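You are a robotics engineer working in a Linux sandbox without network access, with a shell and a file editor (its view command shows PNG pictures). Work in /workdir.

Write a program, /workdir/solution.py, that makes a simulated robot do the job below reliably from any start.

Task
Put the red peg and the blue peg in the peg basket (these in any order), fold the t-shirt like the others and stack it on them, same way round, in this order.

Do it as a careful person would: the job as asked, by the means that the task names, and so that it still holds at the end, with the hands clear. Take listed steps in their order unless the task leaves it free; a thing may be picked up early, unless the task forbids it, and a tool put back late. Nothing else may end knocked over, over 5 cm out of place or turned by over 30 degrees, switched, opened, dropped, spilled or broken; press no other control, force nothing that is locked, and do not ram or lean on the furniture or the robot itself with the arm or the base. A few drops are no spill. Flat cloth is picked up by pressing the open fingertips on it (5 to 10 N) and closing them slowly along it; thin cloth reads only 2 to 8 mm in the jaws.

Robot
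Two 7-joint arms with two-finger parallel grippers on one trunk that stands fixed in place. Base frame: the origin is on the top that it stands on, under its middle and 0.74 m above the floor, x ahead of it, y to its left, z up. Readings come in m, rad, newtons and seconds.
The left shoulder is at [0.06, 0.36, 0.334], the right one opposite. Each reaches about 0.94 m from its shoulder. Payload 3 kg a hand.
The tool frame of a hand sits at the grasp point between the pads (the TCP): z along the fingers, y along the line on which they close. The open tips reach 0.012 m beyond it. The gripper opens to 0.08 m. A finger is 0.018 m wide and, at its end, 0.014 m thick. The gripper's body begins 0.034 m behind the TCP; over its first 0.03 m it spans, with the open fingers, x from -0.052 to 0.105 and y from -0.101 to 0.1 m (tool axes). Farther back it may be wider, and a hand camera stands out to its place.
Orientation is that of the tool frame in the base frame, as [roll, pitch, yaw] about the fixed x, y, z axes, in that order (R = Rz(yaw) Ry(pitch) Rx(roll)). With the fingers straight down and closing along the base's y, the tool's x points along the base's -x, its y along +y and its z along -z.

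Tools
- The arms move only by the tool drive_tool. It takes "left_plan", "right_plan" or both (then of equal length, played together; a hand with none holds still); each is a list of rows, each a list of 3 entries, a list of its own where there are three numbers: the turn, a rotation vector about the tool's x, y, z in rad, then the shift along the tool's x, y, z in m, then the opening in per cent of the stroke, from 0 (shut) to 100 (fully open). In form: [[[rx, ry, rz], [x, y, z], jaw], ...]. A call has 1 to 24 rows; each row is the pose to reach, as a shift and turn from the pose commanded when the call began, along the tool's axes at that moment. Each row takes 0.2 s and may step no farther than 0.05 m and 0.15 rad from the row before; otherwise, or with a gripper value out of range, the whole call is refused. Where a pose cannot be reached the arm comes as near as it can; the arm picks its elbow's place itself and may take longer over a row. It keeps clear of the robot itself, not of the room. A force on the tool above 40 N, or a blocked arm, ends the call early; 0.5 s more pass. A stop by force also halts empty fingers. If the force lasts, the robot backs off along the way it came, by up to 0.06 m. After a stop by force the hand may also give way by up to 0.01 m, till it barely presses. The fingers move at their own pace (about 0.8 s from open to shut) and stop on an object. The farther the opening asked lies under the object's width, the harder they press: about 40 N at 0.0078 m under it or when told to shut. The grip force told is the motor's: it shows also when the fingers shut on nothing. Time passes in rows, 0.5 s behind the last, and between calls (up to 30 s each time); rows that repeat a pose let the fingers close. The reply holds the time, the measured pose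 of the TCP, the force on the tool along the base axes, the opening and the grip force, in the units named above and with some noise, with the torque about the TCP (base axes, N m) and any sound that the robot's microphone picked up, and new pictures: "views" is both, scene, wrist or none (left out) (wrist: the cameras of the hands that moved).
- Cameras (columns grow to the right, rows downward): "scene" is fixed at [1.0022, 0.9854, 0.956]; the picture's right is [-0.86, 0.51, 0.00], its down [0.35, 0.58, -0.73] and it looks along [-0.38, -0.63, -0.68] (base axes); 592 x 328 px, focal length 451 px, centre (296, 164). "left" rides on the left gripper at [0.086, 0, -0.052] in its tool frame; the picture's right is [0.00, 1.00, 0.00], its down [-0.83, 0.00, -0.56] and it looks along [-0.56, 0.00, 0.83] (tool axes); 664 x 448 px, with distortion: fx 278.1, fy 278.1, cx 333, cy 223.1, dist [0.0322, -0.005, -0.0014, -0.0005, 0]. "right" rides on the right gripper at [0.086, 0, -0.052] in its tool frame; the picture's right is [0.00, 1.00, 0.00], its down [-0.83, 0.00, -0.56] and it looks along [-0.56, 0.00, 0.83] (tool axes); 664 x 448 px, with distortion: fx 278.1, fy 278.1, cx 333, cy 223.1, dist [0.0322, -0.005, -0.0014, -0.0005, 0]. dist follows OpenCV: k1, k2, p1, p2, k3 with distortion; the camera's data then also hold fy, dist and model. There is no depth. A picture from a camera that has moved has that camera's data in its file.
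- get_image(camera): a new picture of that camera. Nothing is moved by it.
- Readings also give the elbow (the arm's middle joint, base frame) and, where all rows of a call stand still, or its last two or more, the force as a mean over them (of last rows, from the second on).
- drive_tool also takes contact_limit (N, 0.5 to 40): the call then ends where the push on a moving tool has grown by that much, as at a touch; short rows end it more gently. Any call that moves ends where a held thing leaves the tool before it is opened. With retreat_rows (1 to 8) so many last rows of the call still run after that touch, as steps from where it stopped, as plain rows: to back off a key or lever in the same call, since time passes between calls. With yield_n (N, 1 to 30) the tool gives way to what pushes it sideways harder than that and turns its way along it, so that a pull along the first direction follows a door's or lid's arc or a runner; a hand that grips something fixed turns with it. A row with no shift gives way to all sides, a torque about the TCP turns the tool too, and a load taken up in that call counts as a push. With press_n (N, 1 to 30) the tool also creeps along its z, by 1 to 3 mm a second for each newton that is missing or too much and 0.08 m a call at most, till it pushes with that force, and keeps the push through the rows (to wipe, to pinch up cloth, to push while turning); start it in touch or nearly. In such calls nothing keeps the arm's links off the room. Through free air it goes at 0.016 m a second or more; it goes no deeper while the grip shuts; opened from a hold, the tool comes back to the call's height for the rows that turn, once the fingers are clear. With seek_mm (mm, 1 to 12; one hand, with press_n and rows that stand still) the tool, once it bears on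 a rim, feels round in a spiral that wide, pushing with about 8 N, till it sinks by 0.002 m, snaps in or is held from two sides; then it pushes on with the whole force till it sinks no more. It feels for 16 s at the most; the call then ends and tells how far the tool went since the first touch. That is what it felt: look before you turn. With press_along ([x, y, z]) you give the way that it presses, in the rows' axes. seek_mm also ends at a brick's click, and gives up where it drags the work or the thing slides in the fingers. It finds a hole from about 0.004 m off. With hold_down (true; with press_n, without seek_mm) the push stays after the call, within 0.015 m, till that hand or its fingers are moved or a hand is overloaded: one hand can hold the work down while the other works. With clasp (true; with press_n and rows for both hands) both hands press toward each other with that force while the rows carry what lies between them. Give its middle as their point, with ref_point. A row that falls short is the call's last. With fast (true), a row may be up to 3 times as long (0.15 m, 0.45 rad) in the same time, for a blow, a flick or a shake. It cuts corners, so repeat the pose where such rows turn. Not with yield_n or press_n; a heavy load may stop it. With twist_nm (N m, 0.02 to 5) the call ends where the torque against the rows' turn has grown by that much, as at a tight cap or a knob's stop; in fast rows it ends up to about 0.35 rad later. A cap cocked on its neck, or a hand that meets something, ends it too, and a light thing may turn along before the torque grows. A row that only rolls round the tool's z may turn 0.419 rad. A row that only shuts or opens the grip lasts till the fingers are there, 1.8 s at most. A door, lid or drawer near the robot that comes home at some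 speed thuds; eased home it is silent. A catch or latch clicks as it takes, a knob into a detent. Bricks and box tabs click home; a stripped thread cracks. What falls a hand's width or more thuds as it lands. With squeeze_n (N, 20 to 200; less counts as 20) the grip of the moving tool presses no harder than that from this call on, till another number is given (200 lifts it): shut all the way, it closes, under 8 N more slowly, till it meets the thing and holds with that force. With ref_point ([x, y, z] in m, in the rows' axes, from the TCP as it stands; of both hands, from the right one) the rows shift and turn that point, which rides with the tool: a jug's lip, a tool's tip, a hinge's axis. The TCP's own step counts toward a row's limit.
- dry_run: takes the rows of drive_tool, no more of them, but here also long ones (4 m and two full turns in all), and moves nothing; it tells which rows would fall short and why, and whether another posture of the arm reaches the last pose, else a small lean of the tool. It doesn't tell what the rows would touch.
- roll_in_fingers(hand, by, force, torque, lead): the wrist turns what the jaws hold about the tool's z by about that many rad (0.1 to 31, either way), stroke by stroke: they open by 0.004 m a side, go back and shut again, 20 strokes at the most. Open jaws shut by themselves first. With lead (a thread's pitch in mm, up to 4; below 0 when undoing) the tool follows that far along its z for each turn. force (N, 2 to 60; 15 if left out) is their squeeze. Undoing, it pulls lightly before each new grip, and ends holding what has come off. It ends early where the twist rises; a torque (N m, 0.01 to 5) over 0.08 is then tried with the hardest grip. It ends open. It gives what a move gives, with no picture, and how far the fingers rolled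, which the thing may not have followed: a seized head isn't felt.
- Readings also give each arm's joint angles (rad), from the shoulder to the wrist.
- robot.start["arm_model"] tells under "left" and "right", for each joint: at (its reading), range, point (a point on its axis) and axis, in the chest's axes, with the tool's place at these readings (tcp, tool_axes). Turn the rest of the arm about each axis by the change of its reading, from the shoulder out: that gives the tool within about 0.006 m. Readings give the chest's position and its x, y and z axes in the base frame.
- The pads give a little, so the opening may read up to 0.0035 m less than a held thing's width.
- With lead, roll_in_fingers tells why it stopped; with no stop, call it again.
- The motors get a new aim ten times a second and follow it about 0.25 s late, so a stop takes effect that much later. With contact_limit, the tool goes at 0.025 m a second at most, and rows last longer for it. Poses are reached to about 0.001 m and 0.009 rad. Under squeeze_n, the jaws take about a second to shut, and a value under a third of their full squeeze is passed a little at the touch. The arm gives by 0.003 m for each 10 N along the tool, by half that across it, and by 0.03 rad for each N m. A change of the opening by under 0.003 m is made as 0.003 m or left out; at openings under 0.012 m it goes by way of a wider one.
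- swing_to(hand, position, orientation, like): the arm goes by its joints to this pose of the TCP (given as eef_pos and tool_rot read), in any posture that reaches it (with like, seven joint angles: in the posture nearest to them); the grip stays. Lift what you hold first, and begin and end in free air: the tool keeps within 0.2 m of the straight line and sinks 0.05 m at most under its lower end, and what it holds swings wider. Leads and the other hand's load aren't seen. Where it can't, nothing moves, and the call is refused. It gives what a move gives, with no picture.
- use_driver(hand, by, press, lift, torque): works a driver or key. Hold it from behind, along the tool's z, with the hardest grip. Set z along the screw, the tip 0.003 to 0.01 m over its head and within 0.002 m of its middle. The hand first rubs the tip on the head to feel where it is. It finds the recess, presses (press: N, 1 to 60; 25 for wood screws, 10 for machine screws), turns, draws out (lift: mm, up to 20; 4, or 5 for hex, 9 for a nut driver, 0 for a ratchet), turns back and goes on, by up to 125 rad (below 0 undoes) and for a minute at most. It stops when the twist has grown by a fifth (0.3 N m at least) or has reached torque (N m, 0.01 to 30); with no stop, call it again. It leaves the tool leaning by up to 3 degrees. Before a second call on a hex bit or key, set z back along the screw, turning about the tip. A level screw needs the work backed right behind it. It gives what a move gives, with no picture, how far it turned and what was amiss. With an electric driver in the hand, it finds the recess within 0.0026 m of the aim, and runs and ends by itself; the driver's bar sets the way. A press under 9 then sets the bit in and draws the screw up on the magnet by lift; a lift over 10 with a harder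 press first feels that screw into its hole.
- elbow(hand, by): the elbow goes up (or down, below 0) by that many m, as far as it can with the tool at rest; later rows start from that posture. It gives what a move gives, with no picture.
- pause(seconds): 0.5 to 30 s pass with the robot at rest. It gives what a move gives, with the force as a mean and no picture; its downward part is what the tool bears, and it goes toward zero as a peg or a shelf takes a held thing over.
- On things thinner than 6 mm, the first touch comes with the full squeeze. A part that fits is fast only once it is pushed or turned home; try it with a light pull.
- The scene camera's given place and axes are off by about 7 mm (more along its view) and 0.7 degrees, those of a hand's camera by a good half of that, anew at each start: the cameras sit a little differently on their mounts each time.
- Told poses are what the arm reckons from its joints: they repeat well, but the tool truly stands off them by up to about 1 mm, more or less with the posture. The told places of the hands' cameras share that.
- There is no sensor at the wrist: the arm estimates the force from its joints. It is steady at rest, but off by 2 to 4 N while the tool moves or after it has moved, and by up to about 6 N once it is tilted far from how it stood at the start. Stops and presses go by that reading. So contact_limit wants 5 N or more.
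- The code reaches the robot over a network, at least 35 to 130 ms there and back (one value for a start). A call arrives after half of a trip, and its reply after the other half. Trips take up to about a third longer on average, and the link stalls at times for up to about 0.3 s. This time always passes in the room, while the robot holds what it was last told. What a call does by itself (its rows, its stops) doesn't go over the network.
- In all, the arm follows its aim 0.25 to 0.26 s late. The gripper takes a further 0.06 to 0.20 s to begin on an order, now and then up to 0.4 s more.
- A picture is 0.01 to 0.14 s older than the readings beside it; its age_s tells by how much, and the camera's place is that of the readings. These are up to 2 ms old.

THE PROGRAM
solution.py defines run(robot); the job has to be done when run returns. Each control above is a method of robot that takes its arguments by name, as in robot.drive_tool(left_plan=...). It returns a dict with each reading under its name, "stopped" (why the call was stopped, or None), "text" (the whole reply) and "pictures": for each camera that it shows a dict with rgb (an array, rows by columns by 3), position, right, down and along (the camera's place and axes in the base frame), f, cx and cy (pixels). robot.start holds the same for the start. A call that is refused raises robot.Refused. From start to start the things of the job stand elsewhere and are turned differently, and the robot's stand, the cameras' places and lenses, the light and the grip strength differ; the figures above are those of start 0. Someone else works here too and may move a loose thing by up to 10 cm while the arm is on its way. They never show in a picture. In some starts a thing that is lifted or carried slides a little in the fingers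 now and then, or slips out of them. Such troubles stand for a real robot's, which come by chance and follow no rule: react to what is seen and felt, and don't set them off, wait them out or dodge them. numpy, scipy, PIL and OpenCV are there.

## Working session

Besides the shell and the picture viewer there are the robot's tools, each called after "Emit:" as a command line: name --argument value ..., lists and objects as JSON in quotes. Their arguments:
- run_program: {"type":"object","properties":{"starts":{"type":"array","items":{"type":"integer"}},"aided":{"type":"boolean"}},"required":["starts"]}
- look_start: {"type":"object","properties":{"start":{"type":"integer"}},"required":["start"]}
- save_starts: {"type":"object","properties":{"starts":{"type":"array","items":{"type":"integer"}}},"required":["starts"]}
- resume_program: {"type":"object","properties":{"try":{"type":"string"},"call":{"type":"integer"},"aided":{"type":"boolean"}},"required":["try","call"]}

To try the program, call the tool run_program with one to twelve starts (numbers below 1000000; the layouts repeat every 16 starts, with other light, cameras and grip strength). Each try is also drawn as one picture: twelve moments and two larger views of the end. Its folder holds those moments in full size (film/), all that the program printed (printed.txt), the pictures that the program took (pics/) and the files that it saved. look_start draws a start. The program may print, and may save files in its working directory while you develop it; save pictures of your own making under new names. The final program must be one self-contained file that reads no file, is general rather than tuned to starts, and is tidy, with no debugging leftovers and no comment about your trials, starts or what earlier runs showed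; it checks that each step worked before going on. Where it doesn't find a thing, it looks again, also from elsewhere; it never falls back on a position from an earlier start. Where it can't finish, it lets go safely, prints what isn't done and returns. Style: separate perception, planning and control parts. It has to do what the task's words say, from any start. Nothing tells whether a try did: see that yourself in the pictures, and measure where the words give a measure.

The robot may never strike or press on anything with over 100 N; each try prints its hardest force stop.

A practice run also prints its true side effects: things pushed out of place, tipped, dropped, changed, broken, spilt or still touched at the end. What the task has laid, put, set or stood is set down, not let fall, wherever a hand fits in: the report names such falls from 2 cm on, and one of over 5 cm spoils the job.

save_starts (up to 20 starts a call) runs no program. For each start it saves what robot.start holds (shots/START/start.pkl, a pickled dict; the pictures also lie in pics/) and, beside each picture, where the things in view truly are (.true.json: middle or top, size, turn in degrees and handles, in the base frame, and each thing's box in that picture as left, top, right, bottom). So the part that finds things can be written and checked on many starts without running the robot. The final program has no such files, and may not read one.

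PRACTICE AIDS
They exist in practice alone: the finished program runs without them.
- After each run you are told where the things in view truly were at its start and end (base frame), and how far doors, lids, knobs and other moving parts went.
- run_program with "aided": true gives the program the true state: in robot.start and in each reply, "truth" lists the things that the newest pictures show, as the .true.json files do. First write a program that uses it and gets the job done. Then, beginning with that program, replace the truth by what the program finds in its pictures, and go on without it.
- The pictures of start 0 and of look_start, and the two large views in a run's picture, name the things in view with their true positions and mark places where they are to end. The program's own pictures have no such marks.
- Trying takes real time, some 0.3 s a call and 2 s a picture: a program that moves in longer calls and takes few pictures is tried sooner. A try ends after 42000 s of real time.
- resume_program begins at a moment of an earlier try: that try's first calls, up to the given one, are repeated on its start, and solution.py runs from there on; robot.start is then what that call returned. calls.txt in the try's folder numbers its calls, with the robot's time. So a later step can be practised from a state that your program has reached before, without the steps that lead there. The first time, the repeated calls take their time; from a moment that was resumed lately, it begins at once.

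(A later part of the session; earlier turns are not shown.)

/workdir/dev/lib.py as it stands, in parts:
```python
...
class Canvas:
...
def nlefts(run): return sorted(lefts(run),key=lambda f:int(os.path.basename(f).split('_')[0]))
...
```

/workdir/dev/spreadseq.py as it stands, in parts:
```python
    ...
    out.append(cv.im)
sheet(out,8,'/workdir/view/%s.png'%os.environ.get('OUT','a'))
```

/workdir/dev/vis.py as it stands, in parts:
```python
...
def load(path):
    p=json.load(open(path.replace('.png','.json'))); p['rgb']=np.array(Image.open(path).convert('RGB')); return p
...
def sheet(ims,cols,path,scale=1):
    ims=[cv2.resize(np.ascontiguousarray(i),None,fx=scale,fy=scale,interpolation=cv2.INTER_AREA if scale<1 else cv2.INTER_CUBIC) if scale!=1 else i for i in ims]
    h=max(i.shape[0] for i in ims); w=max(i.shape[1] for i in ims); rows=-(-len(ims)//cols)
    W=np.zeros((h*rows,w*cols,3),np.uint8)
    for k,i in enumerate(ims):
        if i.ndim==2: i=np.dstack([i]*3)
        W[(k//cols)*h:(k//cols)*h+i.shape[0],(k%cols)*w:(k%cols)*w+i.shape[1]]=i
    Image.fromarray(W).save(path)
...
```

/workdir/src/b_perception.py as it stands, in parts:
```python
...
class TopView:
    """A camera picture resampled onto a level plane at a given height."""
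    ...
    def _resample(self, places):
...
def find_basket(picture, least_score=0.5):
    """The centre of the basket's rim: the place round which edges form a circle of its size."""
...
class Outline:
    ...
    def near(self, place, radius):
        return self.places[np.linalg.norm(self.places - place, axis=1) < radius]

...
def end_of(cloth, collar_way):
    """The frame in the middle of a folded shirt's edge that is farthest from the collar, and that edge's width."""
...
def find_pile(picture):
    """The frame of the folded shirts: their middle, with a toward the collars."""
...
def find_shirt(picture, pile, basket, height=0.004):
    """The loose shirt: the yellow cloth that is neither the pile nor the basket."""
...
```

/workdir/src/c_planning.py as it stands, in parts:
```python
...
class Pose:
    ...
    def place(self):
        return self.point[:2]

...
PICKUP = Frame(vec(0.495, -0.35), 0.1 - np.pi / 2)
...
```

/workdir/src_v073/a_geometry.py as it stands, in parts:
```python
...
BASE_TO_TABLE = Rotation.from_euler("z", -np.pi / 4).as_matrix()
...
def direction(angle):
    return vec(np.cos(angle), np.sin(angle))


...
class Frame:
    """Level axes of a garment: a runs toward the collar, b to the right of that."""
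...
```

View /workdir/view/a.png

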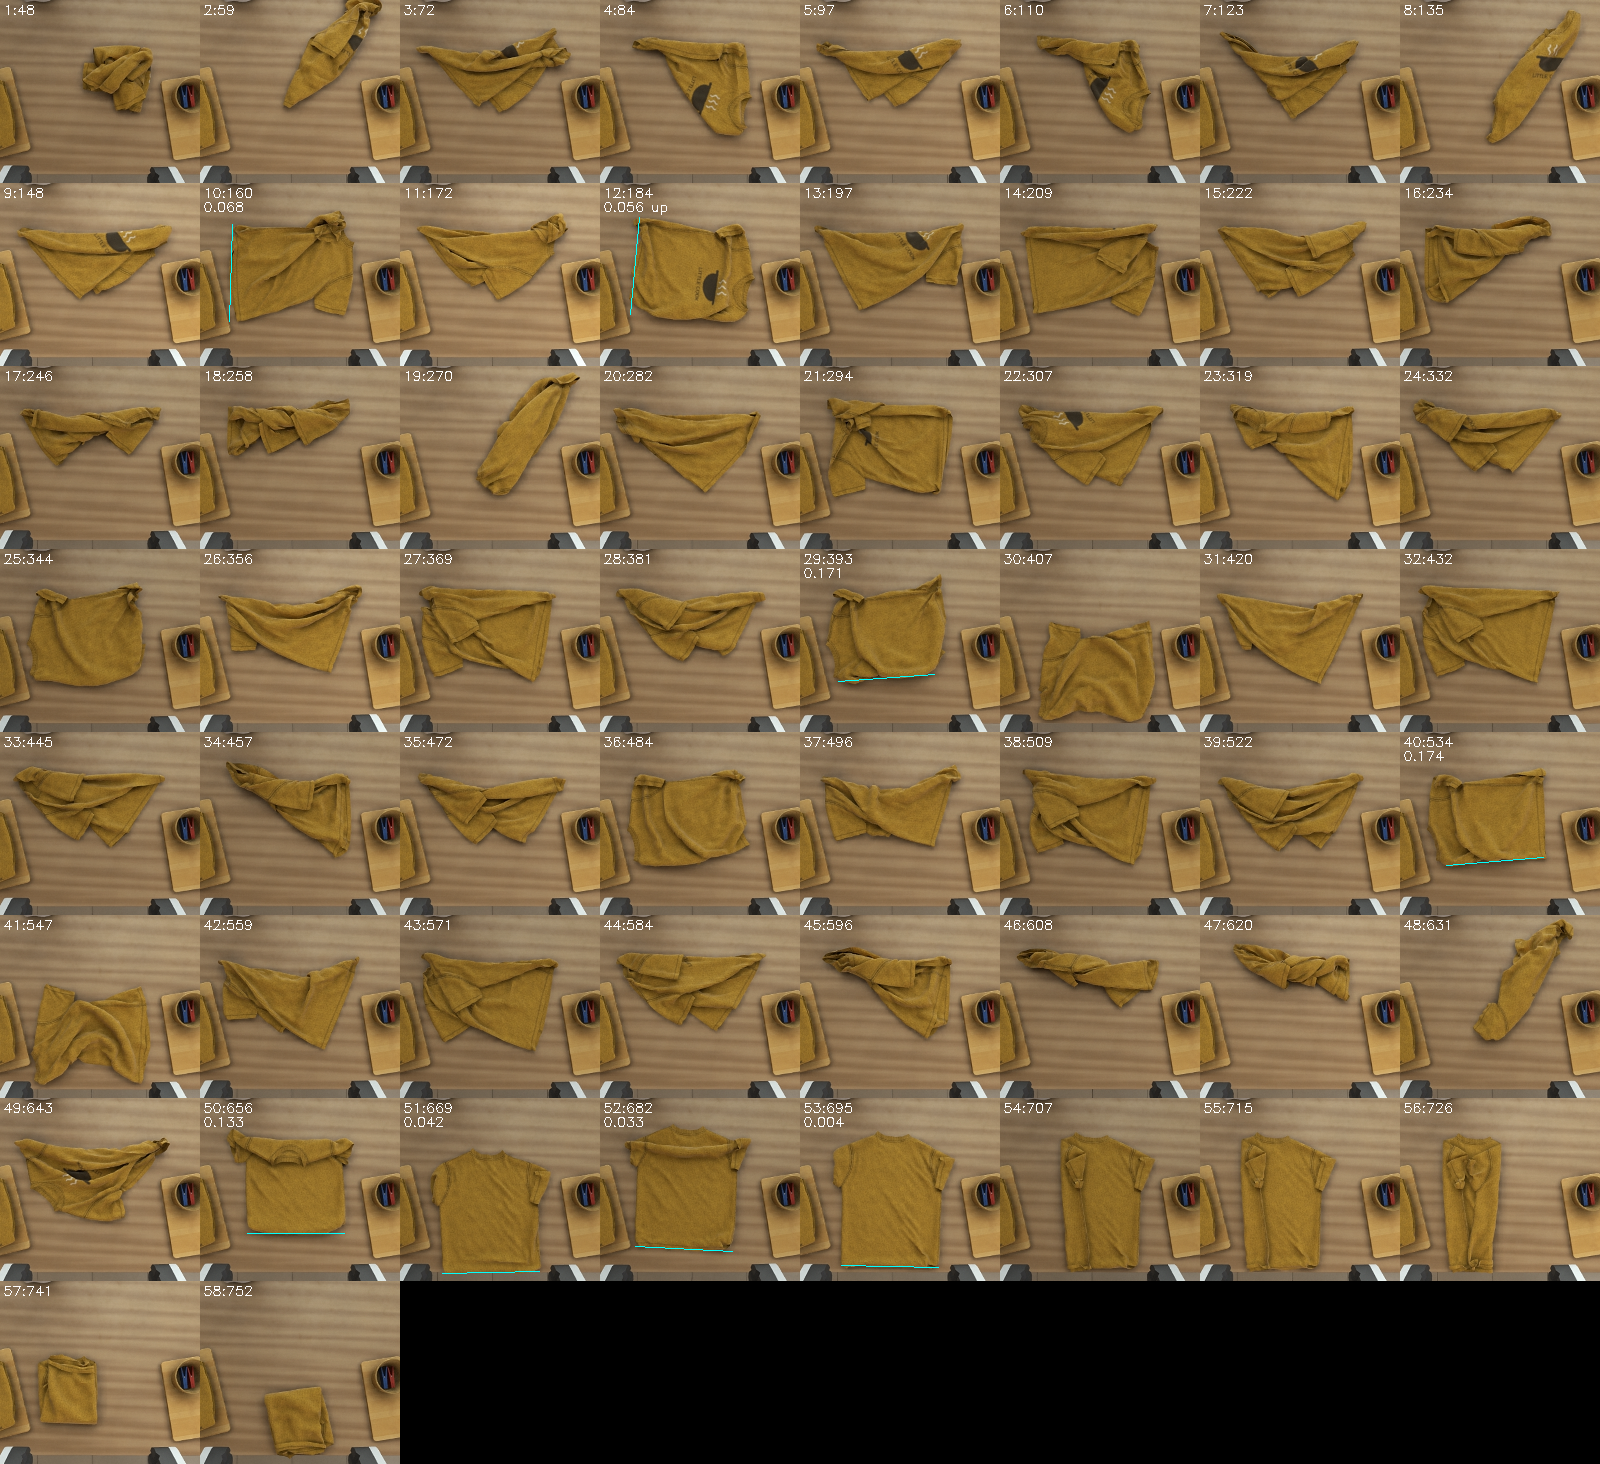

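View /workdir/view/b.png

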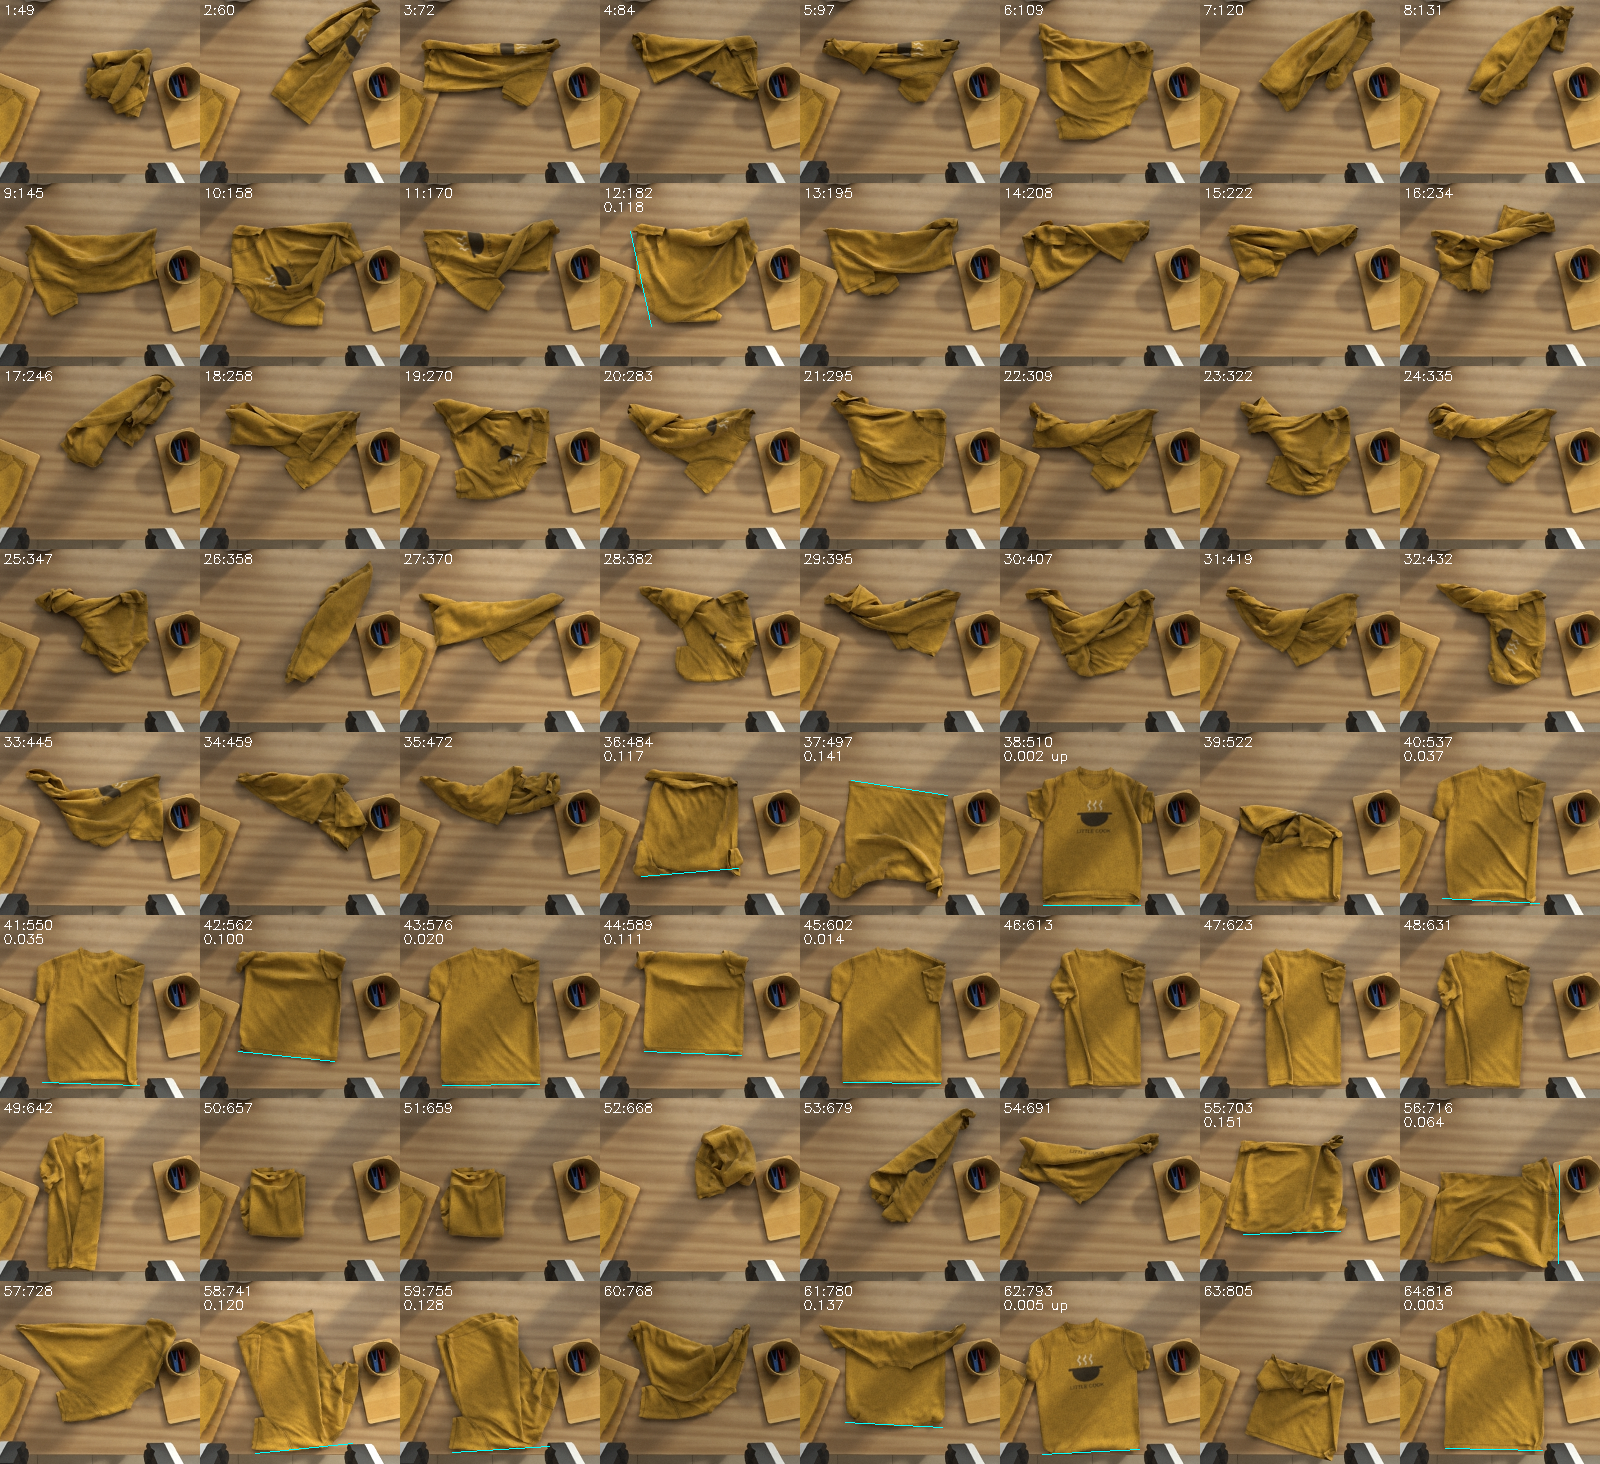

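```bash
cd /workdir && COLS=4 OUT=a python3 dev/endpics.py $(for s in 1601 1603 1604 1605 1607 1609 1610 1611; do echo 062_start$s; done) $(for s in 52008 52014 640006 640014; do echo 063_start$s; done) | cut -c1-170; python3 - <<'EOF'
exec(open('/workdir/dev/lib.py').read())
out=[]
for s in (912004,912006,912003):
    r=f'073_start{s}'; fs=nlefts(r)[-8:]
    pics=[load(f) for f in fs]; near=[i for i,p in enumerate(pics) if (BASE_TO_TABLE@p['position'])[0]<0.3]
    p=pics[near[-1]]
    out.append(Canvas(p,box=(-0.12,0.26,-0.45,-0.07),res=0.0008,z=0.065).im)
for s in (912004,912006,912003):
    r=f'073_start{s}'; fs=nlefts(r)[-8:]
    pics=[load(f) for f in fs]; near=[i for i,p in enumerate(pics) if (BASE_TO_TABLE@p['position'])[0]<0.3]
    out.append(Canvas(pics[near[-1]-1],box=(0.3,0.68,-0.53,-0.15),res=0.0008,z=0.015).im)
out=[cv2.resize(o,(475,475)) for o in out]
sheet(out,3,'/workdir/view/b.png')
EOF
```

```text
062_start1601 318_left.png 342_left.png pile a -0.115 0.115 b -0.098 0.109 | stack a -0.120 0.123 b -0.098 0.107 print off [0.004 0.007] mis 0.012
062_start1603 187_left.png 216_left.png pile a -0.112 0.112 b -0.099 0.106 | stack a -0.124 0.110 b -0.105 0.107 print off [0.008 0.017] mis 0.017
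062_start1604 181_left.png 208_left.png pile a -0.113 0.113 b -0.099 0.107 | stack a -0.121 0.123 b -0.111 0.103 print off [ 0.006 -0.003] mis 0.016
062_start1605 420_left.png 440_left.png pile a -0.115 0.115 b -0.095 0.108 | stack a -0.120 0.120 b -0.103 0.102 print off [ 0.012 -0.001] mis 0.012
062_start1607 171_left.png 197_left.png pile a -0.114 0.114 b -0.100 0.108 | stack a -0.121 0.130 b -0.110 0.108 print off [0.015 0.011] mis 0.016
062_start1609 197_left.png 222_left.png pile a -0.116 0.116 b -0.101 0.107 | stack a -0.118 0.123 b -0.106 0.102 print off [ 0.02  -0.007] mis 0.020
062_start1610 170_left.png 194_left.png pile a -0.119 0.119 b -0.094 0.114 | stack a -0.127 0.119 b -0.104 0.114 print off [0.011 0.003] mis 0.019
062_start1611 235_left.png 258_left.png pile a -0.115 0.115 b -0.100 0.107 | stack a -0.126 0.114 b -0.110 0.102 print off [ 0.003 -0.003] mis 0.015
063_start52008 185_left.png 209_left.png pile a -0.114 0.114 b -0.099 0.105 | stack a -0.120 0.118 b -0.098 0.109 print off [0.001 0.003] mis 0.014
063_start52014 446_left.png 468_left.png pile a -0.118 0.118 b -0.095 0.112 | stack a -0.123 0.123 b -0.102 0.106 print off [0.005 0.005] mis 0.011
063_start640006 363_left.png 387_left.png pile a -0.113 0.113 b -0.097 0.106 | stack a -0.115 0.122 b -0.107 0.107 print off [0.005 0.004] mis 0.012
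063_start640014 258_left.png 283_left.png pile a -0.116 0.116 b -0.100 0.108 | stack a -0.127 0.119 b -0.113 0.109 print off [-0.002 -0.012] mis 0.018
```

View /workdir/view/a.png

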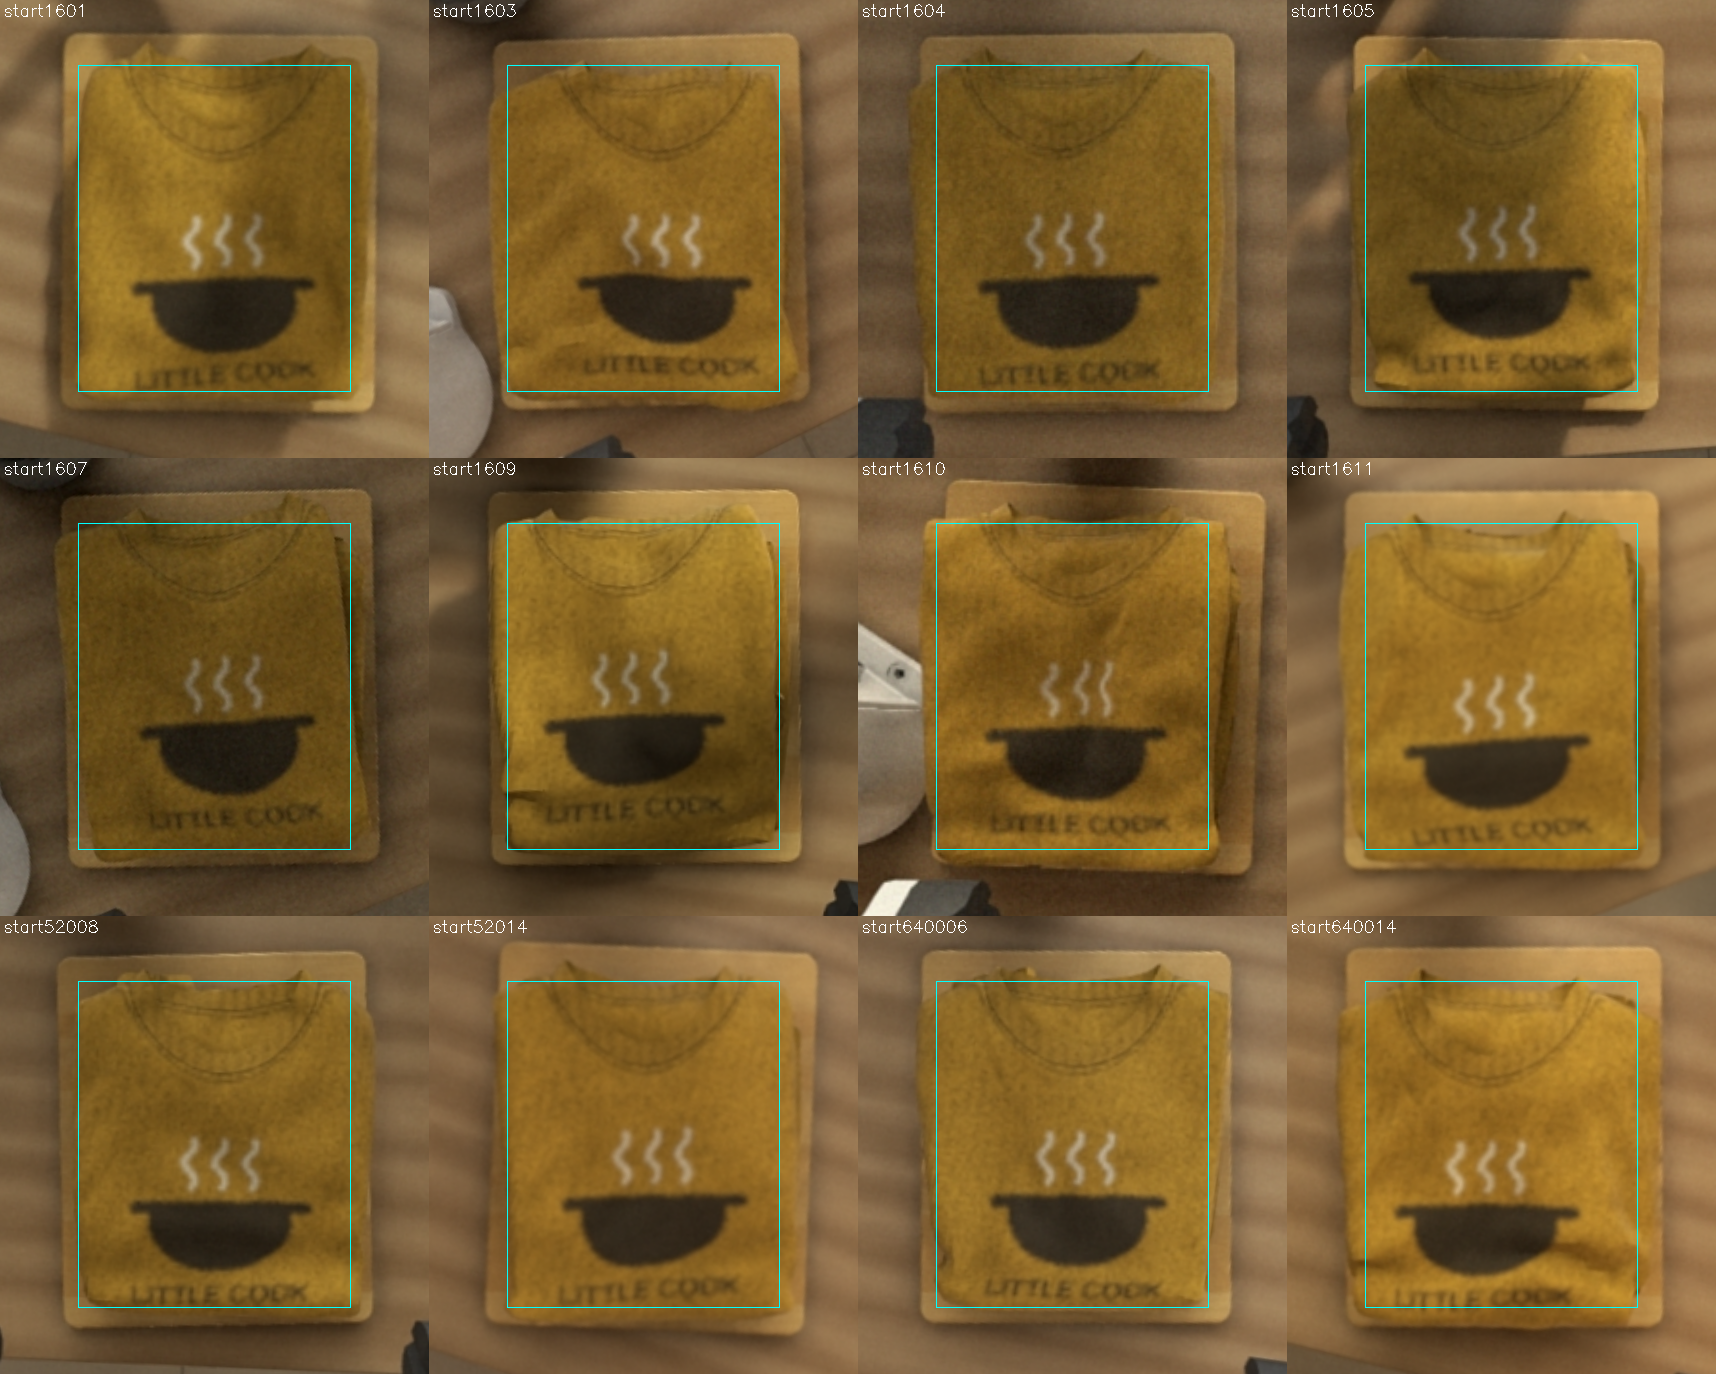

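View /workdir/view/b.png

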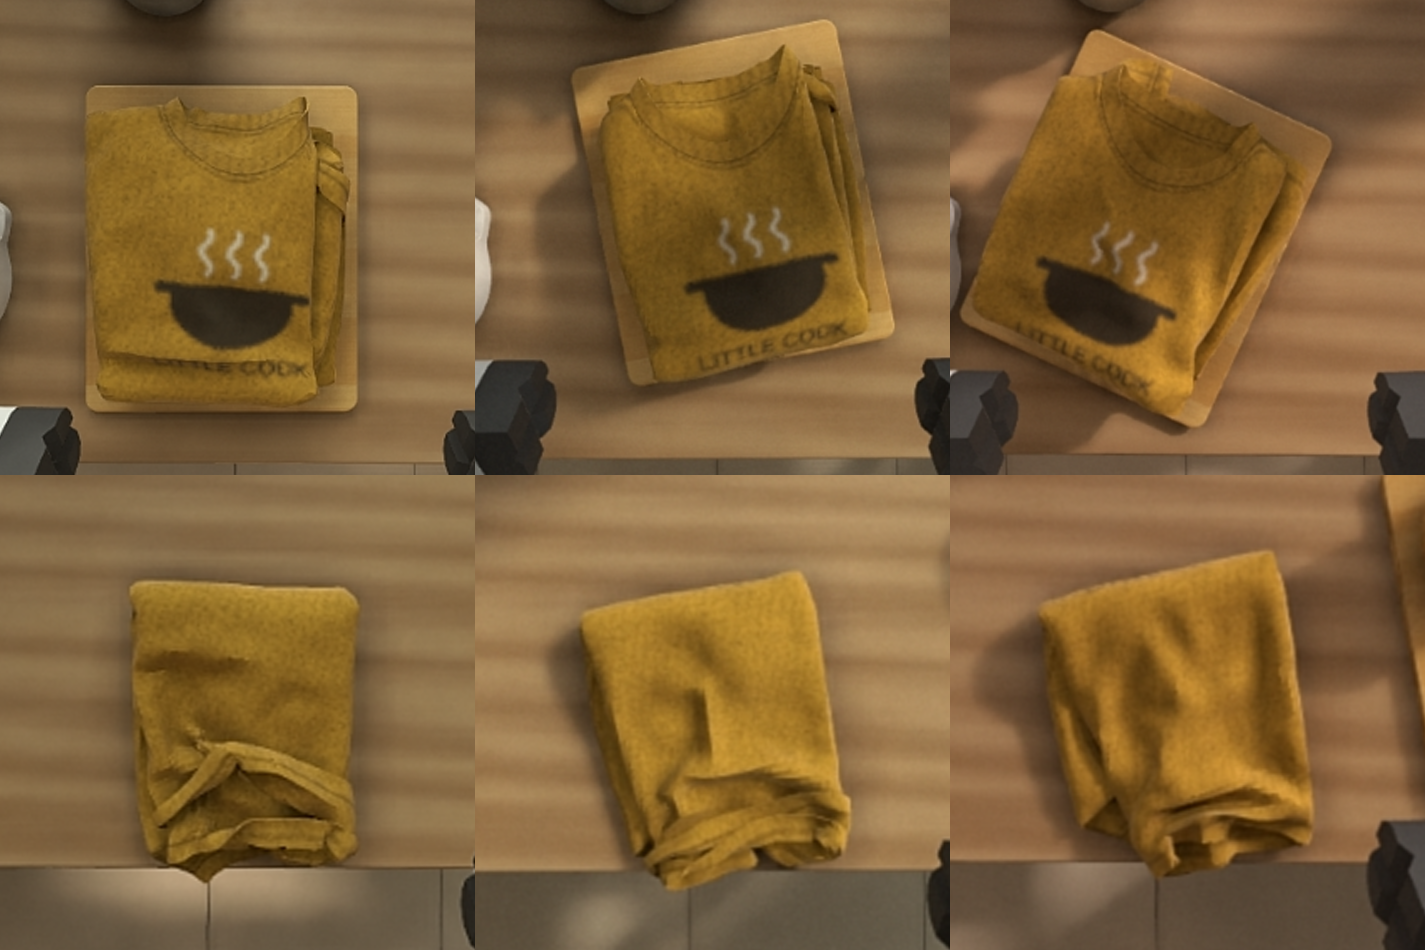

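```bash
cd /workdir && cat > dev/trip.py <<'EOF'
exec(open('/workdir/dev/lib.py').read())
import pickle
def key(r):
    fs=nlefts(r)[-10:]; pics=[load(f) for f in fs]
    near=[i for i,p in enumerate(pics) if (BASE_TO_TABLE@p['position'])[0]<0.3]
    si=near[-1]
    return dict(strip=fs[si-4],bundle=fs[si-3],pile=fs[si-2],turned=fs[si-1],stack=fs[si])
def aligned(pic,fr,z,a0=-0.02,a1=0.27,R=0.0011):
    v=TopView(pic,z,(0,0.01,0,0.01))
    A,B=np.meshgrid(np.arange(a1,a0,-R),np.arange(-0.14,0.14,R),indexing='ij')
    im=v._resample(fr.place(A,B))[0]; im=np.clip(im*150/np.median(im[80:180,80:180,0]),0,255)
    return im.astype(np.uint8).copy()[:263]
if __name__=='__main__':
  out=[]
  for r in sys.argv[1:]:
    K=key(r); pile=find_pile(load(K['pile'])); ims=[]
    for n,h in (('bundle',np.pi/2),('turned',PICKUP.angle)):
        p=load(K[n]); sh=find_shirt(p,pile,find_basket(p)); fr=end_of(sh,direction(h))[0]
        ims.append(aligned(p,fr,0.004)[:,::-1])
    ims.append(aligned(load(K['stack']),Frame(pile.place(-0.118,0),pile.angle),0.063))
    im=np.hstack(ims).copy(); cv2.putText(im,r[9:],(3,16),0,0.55,(255,255,255),1); out.append(im)
  sheet(out,2,'/workdir/view/%s.png'%os.environ.get('OUT','a'))
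EOF
OUT=a python3 dev/trip.py $(ls runs | grep ^073_) & OUT=b python3 dev/trip.py $(ls runs | grep ^072_); wait
```

```text
(no output)
```

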